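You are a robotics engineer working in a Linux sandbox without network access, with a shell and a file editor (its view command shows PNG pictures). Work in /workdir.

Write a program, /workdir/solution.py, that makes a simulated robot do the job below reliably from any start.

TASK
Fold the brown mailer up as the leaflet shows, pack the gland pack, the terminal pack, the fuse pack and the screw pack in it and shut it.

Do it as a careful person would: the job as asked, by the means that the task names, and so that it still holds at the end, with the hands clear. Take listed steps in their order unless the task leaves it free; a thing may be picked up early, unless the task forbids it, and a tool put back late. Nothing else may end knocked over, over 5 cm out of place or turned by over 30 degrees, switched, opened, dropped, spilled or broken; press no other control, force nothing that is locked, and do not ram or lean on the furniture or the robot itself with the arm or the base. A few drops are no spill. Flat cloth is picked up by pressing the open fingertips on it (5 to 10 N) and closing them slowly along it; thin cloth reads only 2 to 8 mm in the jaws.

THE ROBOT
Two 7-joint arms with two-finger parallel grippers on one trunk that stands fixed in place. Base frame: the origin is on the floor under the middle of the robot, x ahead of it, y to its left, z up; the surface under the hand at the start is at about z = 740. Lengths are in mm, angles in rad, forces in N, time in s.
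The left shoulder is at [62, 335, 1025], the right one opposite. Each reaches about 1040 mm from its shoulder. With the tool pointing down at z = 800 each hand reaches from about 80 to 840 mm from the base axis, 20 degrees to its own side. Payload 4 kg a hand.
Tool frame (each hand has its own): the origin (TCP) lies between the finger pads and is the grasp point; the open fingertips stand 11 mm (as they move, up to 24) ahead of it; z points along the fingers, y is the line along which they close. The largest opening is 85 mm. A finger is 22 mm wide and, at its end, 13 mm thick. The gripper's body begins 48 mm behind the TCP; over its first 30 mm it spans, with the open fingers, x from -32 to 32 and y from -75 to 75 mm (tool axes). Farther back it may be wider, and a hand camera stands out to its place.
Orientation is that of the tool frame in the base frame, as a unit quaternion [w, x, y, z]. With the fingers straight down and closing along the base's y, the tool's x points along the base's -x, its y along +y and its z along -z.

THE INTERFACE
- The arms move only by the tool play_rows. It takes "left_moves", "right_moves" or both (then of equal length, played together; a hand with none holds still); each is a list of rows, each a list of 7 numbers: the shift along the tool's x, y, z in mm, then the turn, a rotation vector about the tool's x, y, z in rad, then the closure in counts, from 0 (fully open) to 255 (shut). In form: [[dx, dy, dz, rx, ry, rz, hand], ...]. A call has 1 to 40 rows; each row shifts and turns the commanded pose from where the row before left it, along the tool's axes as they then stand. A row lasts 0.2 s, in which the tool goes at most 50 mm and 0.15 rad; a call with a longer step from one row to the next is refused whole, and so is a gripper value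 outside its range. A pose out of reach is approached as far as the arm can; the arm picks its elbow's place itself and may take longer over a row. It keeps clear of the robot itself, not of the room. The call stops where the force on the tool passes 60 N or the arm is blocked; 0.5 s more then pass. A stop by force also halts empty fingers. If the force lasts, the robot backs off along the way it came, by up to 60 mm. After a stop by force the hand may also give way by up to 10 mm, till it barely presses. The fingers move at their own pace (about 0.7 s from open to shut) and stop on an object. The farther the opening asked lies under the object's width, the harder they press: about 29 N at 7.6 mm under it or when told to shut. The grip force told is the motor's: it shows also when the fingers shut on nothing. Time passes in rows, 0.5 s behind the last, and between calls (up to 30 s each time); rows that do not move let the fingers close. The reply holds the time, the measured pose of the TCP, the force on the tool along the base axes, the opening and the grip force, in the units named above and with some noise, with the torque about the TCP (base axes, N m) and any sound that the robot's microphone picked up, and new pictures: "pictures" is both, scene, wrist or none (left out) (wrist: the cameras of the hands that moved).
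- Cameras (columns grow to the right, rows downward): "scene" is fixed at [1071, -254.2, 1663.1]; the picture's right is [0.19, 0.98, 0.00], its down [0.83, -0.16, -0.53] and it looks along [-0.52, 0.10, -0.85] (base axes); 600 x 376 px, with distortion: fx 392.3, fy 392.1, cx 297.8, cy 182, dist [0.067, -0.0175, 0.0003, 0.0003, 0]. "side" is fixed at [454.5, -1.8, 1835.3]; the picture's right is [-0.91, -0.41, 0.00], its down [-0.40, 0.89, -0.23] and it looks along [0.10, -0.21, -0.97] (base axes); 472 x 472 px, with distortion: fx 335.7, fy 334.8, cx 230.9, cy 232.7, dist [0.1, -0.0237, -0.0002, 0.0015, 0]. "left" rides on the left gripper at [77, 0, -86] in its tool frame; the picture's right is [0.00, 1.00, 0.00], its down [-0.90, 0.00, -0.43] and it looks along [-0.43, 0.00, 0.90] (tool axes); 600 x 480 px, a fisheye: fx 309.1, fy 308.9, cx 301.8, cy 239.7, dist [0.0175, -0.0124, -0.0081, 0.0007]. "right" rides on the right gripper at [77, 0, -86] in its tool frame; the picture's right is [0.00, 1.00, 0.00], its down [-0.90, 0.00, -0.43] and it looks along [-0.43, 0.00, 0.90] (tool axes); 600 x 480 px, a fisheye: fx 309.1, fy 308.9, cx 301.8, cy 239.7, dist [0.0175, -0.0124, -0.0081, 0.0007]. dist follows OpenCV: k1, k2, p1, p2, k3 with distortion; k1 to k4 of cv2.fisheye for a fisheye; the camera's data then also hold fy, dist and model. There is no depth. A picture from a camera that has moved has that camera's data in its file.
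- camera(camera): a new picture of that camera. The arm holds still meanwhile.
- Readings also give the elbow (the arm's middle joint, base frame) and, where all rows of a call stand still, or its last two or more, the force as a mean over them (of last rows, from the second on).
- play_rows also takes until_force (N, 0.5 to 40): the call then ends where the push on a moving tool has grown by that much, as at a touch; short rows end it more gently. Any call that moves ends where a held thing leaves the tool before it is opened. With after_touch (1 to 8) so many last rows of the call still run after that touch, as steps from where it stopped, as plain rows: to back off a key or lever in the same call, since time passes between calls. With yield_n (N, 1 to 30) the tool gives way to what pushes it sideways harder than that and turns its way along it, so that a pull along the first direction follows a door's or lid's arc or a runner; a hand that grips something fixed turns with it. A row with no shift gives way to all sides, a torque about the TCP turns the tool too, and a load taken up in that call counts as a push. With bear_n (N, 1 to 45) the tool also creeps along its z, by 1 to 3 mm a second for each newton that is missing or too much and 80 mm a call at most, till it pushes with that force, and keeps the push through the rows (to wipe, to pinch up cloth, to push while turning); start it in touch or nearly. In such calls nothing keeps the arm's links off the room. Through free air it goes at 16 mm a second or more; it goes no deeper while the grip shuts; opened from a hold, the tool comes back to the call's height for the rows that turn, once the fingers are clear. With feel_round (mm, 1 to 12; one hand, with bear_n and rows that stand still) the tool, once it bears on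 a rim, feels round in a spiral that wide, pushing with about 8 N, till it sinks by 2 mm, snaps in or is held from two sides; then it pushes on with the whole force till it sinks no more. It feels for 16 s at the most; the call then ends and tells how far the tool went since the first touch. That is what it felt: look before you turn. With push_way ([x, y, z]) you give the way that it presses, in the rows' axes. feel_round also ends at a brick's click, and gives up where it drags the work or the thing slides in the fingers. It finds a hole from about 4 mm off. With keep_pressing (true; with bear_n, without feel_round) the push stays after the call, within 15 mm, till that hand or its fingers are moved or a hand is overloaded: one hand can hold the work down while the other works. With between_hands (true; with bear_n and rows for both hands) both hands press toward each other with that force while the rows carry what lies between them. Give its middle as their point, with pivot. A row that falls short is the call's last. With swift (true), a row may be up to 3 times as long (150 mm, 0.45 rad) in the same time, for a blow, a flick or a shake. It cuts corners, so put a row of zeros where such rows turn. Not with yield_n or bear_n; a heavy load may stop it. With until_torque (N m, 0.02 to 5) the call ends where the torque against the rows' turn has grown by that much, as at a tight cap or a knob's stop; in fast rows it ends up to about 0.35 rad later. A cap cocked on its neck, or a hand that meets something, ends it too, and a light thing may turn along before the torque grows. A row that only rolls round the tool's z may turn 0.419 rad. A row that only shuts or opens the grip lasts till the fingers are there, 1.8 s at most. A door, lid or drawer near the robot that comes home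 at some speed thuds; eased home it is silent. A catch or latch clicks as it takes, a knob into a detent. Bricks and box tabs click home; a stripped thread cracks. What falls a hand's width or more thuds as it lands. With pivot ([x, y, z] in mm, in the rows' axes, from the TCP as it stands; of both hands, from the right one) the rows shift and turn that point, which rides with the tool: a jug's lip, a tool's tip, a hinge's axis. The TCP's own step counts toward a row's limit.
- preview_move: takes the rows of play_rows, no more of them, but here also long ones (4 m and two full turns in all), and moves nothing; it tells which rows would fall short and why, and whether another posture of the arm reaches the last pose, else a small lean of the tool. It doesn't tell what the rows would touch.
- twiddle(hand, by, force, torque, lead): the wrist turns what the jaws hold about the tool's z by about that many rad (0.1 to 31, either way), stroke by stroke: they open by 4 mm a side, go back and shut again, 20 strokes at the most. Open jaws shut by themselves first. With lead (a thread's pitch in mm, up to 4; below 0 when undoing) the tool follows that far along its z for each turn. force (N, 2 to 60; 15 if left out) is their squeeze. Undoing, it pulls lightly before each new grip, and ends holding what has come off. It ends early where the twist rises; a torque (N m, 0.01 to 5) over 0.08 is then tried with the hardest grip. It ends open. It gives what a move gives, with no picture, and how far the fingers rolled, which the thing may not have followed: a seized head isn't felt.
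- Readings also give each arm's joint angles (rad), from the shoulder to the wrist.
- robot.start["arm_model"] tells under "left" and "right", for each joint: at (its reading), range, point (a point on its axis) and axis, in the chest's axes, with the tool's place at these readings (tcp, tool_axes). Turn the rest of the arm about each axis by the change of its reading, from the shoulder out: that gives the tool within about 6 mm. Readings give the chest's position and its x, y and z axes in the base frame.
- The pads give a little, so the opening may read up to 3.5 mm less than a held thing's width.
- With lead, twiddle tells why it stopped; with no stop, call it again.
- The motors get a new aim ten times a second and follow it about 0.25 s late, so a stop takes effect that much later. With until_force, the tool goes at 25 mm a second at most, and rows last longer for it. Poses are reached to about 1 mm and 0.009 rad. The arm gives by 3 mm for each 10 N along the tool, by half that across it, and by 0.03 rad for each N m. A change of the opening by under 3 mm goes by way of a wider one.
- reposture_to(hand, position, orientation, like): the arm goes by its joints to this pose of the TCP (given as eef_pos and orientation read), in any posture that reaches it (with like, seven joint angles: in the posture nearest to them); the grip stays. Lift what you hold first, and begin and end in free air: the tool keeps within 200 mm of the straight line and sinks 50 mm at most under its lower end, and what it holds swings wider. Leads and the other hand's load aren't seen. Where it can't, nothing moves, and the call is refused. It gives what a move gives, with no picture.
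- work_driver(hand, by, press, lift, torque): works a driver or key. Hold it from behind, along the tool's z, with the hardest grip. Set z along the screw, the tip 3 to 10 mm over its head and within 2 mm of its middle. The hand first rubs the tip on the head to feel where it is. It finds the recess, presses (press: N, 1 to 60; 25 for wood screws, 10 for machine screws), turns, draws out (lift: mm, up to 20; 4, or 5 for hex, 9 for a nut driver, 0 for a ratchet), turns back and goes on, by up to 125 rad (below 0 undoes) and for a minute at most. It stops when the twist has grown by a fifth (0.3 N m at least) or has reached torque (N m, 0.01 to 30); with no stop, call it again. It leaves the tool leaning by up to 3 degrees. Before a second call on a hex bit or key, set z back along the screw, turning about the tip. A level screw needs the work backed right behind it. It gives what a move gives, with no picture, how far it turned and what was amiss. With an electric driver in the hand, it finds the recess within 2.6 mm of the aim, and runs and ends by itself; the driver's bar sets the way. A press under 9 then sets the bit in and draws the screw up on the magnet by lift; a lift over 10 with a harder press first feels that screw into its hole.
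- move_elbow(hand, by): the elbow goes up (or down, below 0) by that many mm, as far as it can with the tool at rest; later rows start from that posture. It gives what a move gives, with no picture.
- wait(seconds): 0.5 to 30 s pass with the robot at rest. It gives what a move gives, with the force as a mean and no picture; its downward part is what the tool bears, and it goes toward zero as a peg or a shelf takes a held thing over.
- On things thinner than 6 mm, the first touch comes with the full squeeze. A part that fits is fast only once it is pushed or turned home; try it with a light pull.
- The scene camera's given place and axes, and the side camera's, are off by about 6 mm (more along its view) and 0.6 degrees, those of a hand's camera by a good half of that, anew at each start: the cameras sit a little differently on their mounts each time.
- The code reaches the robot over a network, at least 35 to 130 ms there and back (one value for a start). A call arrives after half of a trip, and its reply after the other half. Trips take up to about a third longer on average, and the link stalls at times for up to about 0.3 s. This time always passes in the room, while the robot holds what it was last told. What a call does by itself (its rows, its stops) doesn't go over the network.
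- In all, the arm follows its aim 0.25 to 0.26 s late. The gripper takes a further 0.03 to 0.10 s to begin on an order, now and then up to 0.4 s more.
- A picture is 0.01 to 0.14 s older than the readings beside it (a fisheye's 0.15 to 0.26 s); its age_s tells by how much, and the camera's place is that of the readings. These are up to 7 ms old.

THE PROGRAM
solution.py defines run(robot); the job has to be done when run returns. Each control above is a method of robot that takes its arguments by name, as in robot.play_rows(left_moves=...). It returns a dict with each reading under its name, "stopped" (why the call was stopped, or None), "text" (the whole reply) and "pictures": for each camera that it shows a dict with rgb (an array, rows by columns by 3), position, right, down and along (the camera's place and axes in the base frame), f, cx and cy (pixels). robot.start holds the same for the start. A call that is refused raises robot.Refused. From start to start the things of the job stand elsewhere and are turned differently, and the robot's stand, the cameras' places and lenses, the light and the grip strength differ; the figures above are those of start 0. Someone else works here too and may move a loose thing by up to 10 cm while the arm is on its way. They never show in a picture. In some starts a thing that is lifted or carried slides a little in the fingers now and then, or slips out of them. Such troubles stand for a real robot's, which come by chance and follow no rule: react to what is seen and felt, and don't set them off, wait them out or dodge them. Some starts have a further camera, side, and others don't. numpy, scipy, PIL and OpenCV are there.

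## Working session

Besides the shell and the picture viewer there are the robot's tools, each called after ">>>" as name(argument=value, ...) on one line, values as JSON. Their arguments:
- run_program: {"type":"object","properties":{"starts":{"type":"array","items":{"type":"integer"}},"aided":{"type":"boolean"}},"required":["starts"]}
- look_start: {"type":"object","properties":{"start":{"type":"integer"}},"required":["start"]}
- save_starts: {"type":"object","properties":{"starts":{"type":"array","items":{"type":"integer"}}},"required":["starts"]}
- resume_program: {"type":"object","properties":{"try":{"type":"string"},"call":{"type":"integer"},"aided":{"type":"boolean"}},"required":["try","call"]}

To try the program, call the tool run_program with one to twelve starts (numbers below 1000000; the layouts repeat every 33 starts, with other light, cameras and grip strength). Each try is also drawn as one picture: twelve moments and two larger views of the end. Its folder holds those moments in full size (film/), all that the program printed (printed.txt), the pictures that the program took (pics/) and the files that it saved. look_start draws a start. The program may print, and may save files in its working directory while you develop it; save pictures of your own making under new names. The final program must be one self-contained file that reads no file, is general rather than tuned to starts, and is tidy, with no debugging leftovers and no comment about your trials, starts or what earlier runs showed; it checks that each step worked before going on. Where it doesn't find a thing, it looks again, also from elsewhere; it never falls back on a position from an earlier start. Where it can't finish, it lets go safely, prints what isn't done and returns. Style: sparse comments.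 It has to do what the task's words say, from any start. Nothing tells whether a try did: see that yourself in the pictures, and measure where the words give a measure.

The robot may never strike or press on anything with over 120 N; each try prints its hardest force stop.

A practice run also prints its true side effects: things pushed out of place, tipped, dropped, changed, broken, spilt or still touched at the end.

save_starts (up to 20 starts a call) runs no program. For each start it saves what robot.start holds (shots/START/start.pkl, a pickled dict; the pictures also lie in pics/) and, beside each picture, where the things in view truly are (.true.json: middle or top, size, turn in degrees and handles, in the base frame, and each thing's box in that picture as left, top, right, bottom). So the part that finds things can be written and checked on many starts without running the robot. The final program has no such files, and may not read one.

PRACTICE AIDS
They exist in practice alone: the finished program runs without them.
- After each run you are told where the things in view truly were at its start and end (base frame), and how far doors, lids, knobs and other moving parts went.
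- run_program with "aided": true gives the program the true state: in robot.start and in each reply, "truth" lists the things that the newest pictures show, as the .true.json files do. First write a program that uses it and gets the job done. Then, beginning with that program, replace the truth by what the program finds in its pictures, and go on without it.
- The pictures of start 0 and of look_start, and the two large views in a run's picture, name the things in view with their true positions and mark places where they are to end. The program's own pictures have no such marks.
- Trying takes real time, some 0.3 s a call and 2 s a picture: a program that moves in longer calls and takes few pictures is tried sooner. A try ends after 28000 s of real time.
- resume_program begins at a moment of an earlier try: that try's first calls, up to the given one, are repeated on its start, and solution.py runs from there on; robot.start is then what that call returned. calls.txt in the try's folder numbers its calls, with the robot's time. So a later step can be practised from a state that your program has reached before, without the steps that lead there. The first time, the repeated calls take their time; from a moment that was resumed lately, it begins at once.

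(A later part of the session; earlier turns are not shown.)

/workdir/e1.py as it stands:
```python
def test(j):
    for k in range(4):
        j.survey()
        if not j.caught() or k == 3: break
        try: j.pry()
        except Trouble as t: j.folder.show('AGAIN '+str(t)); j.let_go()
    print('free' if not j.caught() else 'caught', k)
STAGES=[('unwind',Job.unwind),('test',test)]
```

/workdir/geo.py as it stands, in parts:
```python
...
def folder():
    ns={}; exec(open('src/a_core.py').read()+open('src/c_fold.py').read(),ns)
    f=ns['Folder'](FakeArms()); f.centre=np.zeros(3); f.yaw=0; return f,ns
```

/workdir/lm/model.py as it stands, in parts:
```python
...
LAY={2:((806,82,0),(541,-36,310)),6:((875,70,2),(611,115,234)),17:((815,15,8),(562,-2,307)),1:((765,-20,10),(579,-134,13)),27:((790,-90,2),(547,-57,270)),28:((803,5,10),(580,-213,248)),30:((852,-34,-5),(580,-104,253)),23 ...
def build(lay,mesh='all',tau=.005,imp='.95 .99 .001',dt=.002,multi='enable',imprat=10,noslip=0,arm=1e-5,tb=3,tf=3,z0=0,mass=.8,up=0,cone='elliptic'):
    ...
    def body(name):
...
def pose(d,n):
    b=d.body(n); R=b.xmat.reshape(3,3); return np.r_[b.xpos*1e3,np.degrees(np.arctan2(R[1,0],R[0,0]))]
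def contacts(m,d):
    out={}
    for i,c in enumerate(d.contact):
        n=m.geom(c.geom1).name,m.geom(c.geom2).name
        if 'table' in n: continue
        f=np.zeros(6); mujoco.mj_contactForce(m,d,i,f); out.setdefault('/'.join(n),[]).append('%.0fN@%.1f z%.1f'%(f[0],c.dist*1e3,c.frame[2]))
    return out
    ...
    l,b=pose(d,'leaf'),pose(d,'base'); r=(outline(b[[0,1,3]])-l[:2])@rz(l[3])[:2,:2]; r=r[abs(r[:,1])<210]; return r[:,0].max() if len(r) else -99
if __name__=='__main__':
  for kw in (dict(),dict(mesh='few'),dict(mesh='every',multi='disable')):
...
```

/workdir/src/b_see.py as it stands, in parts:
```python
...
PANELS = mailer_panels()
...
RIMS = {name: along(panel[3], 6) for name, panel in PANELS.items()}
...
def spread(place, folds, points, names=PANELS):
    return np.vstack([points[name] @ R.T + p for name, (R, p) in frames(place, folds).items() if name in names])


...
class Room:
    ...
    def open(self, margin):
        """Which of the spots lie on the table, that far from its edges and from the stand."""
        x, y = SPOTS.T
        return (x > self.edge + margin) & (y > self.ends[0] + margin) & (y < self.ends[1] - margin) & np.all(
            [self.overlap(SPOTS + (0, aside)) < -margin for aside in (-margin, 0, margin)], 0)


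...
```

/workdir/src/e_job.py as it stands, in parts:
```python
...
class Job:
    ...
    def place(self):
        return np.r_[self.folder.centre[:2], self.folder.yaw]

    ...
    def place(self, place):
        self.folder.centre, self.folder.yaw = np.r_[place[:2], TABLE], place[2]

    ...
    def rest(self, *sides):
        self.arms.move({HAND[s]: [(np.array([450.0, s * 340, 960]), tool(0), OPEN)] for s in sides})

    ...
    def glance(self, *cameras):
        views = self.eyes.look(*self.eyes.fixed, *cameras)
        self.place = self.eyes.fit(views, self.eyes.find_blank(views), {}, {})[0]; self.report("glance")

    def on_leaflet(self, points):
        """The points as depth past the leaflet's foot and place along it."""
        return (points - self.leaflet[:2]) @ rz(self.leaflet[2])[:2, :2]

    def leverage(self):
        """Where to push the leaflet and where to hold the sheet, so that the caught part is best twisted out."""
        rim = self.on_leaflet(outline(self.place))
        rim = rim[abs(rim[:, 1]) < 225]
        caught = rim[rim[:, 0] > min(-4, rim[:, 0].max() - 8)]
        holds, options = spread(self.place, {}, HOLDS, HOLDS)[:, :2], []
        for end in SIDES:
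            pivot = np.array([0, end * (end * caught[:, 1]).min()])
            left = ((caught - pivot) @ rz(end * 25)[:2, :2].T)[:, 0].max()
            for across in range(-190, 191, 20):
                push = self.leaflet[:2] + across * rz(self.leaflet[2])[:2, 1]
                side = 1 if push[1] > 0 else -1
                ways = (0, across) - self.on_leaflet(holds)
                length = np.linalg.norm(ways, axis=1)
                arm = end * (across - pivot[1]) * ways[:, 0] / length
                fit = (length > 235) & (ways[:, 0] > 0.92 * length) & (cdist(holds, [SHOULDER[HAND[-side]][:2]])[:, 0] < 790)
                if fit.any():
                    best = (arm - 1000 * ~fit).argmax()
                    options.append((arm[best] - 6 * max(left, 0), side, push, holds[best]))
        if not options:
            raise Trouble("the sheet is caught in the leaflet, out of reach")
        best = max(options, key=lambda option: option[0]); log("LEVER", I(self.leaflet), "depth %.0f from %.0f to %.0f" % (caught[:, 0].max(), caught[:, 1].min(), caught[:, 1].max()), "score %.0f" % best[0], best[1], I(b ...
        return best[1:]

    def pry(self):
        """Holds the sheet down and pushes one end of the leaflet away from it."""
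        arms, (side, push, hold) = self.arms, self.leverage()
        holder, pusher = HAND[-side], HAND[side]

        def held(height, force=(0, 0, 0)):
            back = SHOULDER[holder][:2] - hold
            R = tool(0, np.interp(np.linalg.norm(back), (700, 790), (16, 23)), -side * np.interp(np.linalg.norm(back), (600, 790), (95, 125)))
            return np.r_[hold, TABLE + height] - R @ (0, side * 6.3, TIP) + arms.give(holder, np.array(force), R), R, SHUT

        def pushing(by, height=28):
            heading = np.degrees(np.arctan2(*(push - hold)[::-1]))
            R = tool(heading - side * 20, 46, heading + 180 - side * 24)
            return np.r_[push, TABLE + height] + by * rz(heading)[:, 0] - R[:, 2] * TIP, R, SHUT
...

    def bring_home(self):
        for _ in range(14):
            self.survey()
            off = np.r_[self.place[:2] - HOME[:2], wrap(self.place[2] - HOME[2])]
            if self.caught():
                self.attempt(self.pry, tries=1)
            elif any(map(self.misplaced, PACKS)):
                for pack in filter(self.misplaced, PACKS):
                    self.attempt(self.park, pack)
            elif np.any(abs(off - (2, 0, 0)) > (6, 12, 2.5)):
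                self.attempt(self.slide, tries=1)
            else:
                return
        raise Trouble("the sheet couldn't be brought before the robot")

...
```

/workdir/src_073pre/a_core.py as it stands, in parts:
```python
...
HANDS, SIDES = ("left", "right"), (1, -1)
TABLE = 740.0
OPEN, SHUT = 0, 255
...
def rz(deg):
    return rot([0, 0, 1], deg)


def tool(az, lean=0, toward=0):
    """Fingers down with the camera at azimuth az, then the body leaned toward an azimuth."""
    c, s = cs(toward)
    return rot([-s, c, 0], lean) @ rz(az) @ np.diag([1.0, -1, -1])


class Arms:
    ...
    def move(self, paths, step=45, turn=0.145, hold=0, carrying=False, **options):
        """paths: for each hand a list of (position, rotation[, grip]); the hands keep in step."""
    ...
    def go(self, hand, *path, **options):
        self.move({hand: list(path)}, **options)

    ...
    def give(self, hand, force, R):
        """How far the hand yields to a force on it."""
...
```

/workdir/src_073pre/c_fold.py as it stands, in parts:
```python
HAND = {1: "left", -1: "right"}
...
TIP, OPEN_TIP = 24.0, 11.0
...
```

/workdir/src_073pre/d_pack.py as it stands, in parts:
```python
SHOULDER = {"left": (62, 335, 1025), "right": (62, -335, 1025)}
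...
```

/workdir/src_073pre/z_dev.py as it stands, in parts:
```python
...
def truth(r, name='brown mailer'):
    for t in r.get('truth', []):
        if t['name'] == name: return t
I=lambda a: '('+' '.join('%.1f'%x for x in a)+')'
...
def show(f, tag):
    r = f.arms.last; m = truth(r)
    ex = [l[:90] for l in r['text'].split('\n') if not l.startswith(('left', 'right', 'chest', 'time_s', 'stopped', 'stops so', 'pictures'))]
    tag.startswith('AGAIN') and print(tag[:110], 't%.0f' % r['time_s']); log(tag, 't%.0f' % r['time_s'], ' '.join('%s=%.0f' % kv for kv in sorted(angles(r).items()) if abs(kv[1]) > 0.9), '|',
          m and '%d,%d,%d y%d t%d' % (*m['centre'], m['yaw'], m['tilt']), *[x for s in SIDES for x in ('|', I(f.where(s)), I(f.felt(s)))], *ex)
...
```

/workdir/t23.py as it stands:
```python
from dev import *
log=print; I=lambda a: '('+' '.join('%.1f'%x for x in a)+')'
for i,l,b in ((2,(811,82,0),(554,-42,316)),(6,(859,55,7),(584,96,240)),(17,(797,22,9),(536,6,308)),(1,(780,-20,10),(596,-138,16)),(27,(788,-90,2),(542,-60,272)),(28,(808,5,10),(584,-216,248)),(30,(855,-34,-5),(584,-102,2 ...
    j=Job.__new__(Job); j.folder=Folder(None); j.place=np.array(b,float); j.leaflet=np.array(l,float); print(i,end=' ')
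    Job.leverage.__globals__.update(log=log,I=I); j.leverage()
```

```bash
cd /workdir/lm && cat > b.py <<'EOF'
from model import *
import sys
def total(m,d): return sum(float(x.split('N')[0]) for v in contacts(m,d).values() for x in v)
def clamp(m,d):
    P=[];w=[];names={}
    for i,c in enumerate(d.contact):
        n=m.geom(c.geom1).name,m.geom(c.geom2).name
        if 'table' in n: continue
        f=np.zeros(6); mujoco.mj_contactForce(m,d,i,f); P.append(c.pos.copy()); w.append(f[0]); k=[x for x in n if x not in('plate','face')][0]; names[k]=names.get(k,0)+f[0]
    return np.average(P,0,w),max(names,key=names.get),names
def push(m,d,body,local,F):
    b=d.body(body); p=b.xpos+b.xmat.reshape(3,3)@local; mujoco.mj_applyFT(m,d,np.array(F,float),np.zeros(3),p,b.id,d.qfrc_applied)
def local(d,body,p): b=d.body(body); return b.xmat.reshape(3,3).T@(p-b.xpos)
def trial(lay,kw,kind):
    m,d=build(lay,**kw); mujoco.mj_step(m,d,500)
    if total(m,d)<50: return 'free'
    C,panel,names=clamp(m,d); c=local(d,'leaf',C); t=c[1]; n=d.body('leaf').xmat.reshape(3,3)[:,0].copy()
    g=m.geom(panel); ctr=local(d,panel,d.geom(panel).xpos); R=d.body(panel).xmat.reshape(3,3)
    corners=[d.geom(panel).xpos+d.geom(panel).xmat.reshape(3,3)@(g.size*(a,b,0)*.9) for a in(-1,1) for b in(-1,1)]
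    far=local(d,panel,min(corners,key=lambda p:p@n))
    if kind=='tip':
        near=C-.03*n; best=None
        for name in PANELS:
            nm=str(name).replace(' ','').replace("'",'').replace('(','').replace(')','').replace(',','_'); q=local(d,nm,near)*1e3
            if cv2.pointPolygonTest(np.float32(PANELS[name][3]),(float(q[0]),float(q[1])),False)>=0: best=nm,q/1e3
        if best is None: return 'none'
    for k in range(2500):
        F=k/2500*60; d.qfrc_applied[:]=0
        if kind=='press': push(m,d,'leaf',(.02,t,.03),(0,0,-F))
        if kind=='lift': push(m,d,'leaf',(.02,t,.03),(0,0,-F)); push(m,d,panel,far,(0,0,F*.5))
        if kind=='tip': push(m,d,'leaf',(0,t,0),(0,0,F*.6)); push(m,d,best[0],best[1],(0,0,-F))
        mujoco.mj_step(m,d)
        if k%25==0 and max([0]+[abs(c.dist) for c in d.contact if 'table' not in(m.geom(c.geom1).name,m.geom(c.geom2).name)])<.0009: return '%.0f'%F
        if k%25==0 and max(pose(d,'leaf')[2],pose(d,'base')[2])>100: return 'up%.0f'%F
    return '-'
if __name__=='__main__':
  for kw in [dict(mesh='few',up=1,tb=tb,z0=z0,tau=tau) for tb,z0 in((3,0),(2,0),(3,1.5)) for tau in(.005,.008)]:
    print(kw)
    for kind in('press','lift','tip'): print('  ',kind,' | '.join('%d:%s'%(lay,trial(lay,kw,kind)) for lay in LAY),flush=True)
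EOF
timeout 560 python3 b.py 2>&1 | cut -c1-200
```

```text
{'mesh': 'few', 'up': 1, 'tb': 3, 'z0': 0, 'tau': 0.005}
   press 2:- | 6:- | 17:58 | 1:- | 27:- | 28:free | 30:- | 23:-
   lift 2:- | 6:- | 17:21 | 1:- | 27:up20 | 28:free | 30:- | 23:-
   tip 2:- | 6:- | 17:- | 1:- | 27:- | 28:free | 30:- | 23:-
{'mesh': 'few', 'up': 1, 'tb': 3, 'z0': 0, 'tau': 0.008}
   press 2:- | 6:- | 17:- | 1:- | 27:- | 28:free | 30:- | 23:-
   lift 2:50 | 6:- | 17:35 | 1:- | 27:up31 | 28:free | 30:- | 23:-
   tip 2:- | 6:- | 17:- | 1:- | 27:- | 28:free | 30:- | 23:-
{'mesh': 'few', 'up': 1, 'tb': 2, 'z0': 0, 'tau': 0.005}
   press 2:- | 6:- | 17:- | 1:- | 27:- | 28:free | 30:- | 23:-
   lift 2:- | 6:- | 17:up26 | 1:- | 27:up31 | 28:free | 30:- | 23:-
   tip 2:- | 6:- | 17:- | 1:- | 27:- | 28:free | 30:- | 23:-
{'mesh': 'few', 'up': 1, 'tb': 2, 'z0': 0, 'tau': 0.008}
   press 2:- | 6:- | 17:- | 1:- | 27:- | 28:free | 30:- | 23:-
   lift 2:40 | 6:51 | 17:up37 | 1:- | 27:up39 | 28:free | 30:- | 23:-
   tip 2:- | 6:- | 17:- | 1:- | 27:- | 28:free | 30:- | 23:-
{'mesh': 'few', 'up': 1, 'tb': 3, 'z0': 1.5, 'tau': 0.005}
   press 2:- | 6:- | 17:- | 1:- | 27:- | 28:free | 30:- | 23:-
   lift 2:- | 6:- | 17:up41 | 1:- | 27:up35 | 28:free | 30:- | 23:-
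   tip 2:- | 6:- | 17:- | 1:- | 27:- | 28:free | 30:- | 23:-
{'mesh': 'few', 'up': 1, 'tb': 3, 'z0': 1.5, 'tau': 0.008}
   press 2:- | 6:- | 17:- | 1:- | 27:- | 28:free | 30:- | 23:-
   lift 2:51 | 6:up24 | 17:up56 | 1:- | 27:up44 | 28:free | 30:- | 23:-
   tip 2:- | 6:- | 17:- | 1:- | 27:- | 28:free | 30:- | 23:-
```

```bash
cd /workdir && python3 - <<'EOF'
s=open('src/e_job.py').read()
s=s.replace("""                fit = (length > 235) & (ways[:, 0] > 0.92 * length) & (cdist(holds, [SHOULDER[HAND[-side]][:2]])[:, 0] < 790)""","""                fit = (length > 235) & (ways[:, 0] > 0.92 * length) & (cdist(holds, [SHOULDER[HAND[side]][:2]])[:, 0] < 650)""")
s=s.replace("6 * max(left, 0)","2 * max(left, 0) + 150 * (end * (wings - pivot[1]) > 30).any()")
s=s.replace("""        holds, options = spread""","""        wings = self.on_leaflet(spread(self.place, {}, {("wing", s): RIMS["wing", s][0] for s in SIDES}, [("wing", s) for s in SIDES])[:, :2])
        wings = wings[(wings[:, 0] > -6) & (abs(wings[:, 1]) < 225), 1]
        wings = wings.mean(keepdims=True) if len(wings) else wings
        holds, options = spread""")
a=s.index("        holder, pusher = HAND[-side], HAND[side]\n\n        def held"); b=s.index("    def bring_home")
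s=s[:a]+'''        holder, pusher, heading = HAND[side], HAND[-side], np.degrees(np.arctan2(*(push - hold)[::-1]))

        def held(height, force=(0, 0, 0)):
            R = tool(heading + side * 50, 16, heading + side * 45)
            return np.r_[hold, TABLE + height] - R @ (11, 0, TIP) + arms.give(holder, np.array(force), R), R, SHUT

        def pushing(by, height=28, force=0):
            R = tool(heading + side * 25, 56, heading + 180 + side * 28)
            return np.r_[push, TABLE + height] + by * rz(heading)[:, 0] - R[:, 2] * TIP + arms.give(pusher, force * (way - (0, 0, 0.4)), R), R, SHUT

        arms.move({holder: [held(110)], pusher: [(np.array([540.0, push[1] - side * 250, 980]), tool(0), OPEN)]}, hold=1)
        on_sheet = (hold - self.place[:2]) @ rz(self.place[2])[:2, :2]
        self.glance(*HANDS)
        hold = self.place[:2] + rz(self.place[2])[:2, :2] @ on_sheet
        arms.go(holder, held(15))
        arms.go(holder, held(4, (0, 0, -15)), step=10, hold=1); self.folder.show("held")
        way = rz(heading)[:, 0]
        aside = pushing(-60, 110)
        arms.go(pusher, (aside[0] - side * 60 * rz(heading)[:, 1], *aside[1:]), pushing(-40))
        gone, force, stalls = -40, 0, 0
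        while stalls < 6 and gone < 125:
            want, stalls = min(force + 4, 37), stalls + (force > 33)
            arms.move({holder: [held(4, -0.55 * want * way - (0, 0, min(13 + want, 48)))], pusher: [pushing(gone + np.interp(force, (4, 30), (10, 1)), force=want)]}, step=5, hold=1 + 8 * (force > 33))
            force, gone = max(0, -way @ arms.force(pusher)), way @ (arms.pose(pusher)[0] - pushing(0)[0])
            log("push %.0f at %.0f" % (want, gone), I(arms.force(pusher)), I(arms.force(holder)), truth(arms.last) and (truth(arms.last)["centre"], truth(arms.last)["yaw"]))
        arms.move({holder: [held(4, (0, 0, -15))], pusher: [pushing(gone - 20, 35), pushing(gone - 30, 90)]}, step=25)
        arms.go(pusher, (aside[0] - side * 90 * rz(heading)[:, 1], *aside[1:]))
        self.rest(-side)
        arms.go(holder, held(8), held(120))

'''+s[b:]
open('src/e_job.py','w').write(s)
EOF
python3 t23.py; sed -i 's/range(4)/range(3)/; s/k == 3/k == 2/' e1.py; python3 mk.py
```

```text
2 LEVER (811.0 82.0 0.0) depth 12 from -69 to 60 score 396 -1 (811.0 -108.0) (484.4 -106.9)
6 LEVER (859.0 55.0 7.0) depth 22 from -83 to 47 score 409 1 (835.8 243.6) (527.9 206.9)
17 LEVER (797.0 22.0 9.0) depth 43 from 3 to 190 score 512 -1 (826.7 -165.7) (549.5 -162.4)
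1 LEVER (780.0 -20.0 10.0) depth 38 from -122 to -2 score 255 1 (747.0 167.1) (455.4 116.6)
27 LEVER (788.0 -90.0 2.0) depth 64 from -53 to 133 score 377 -1 (794.6 -279.9) (511.5 -275.4)
28 LEVER (808.0 5.0 10.0) depth 9 from -217 to -170 score 285 1 (792.4 93.6) (537.2 -59.7)
30 LEVER (855.0 -34.0 -5.0) depth 52 from -213 to -63 score 497 1 (871.6 155.3) (614.0 113.3)
23 LEVER (745.0 -140.0 -12.0) depth 63 from 11 to 223 score 516 -1 (705.5 -325.8) (478.0 -221.6)
```

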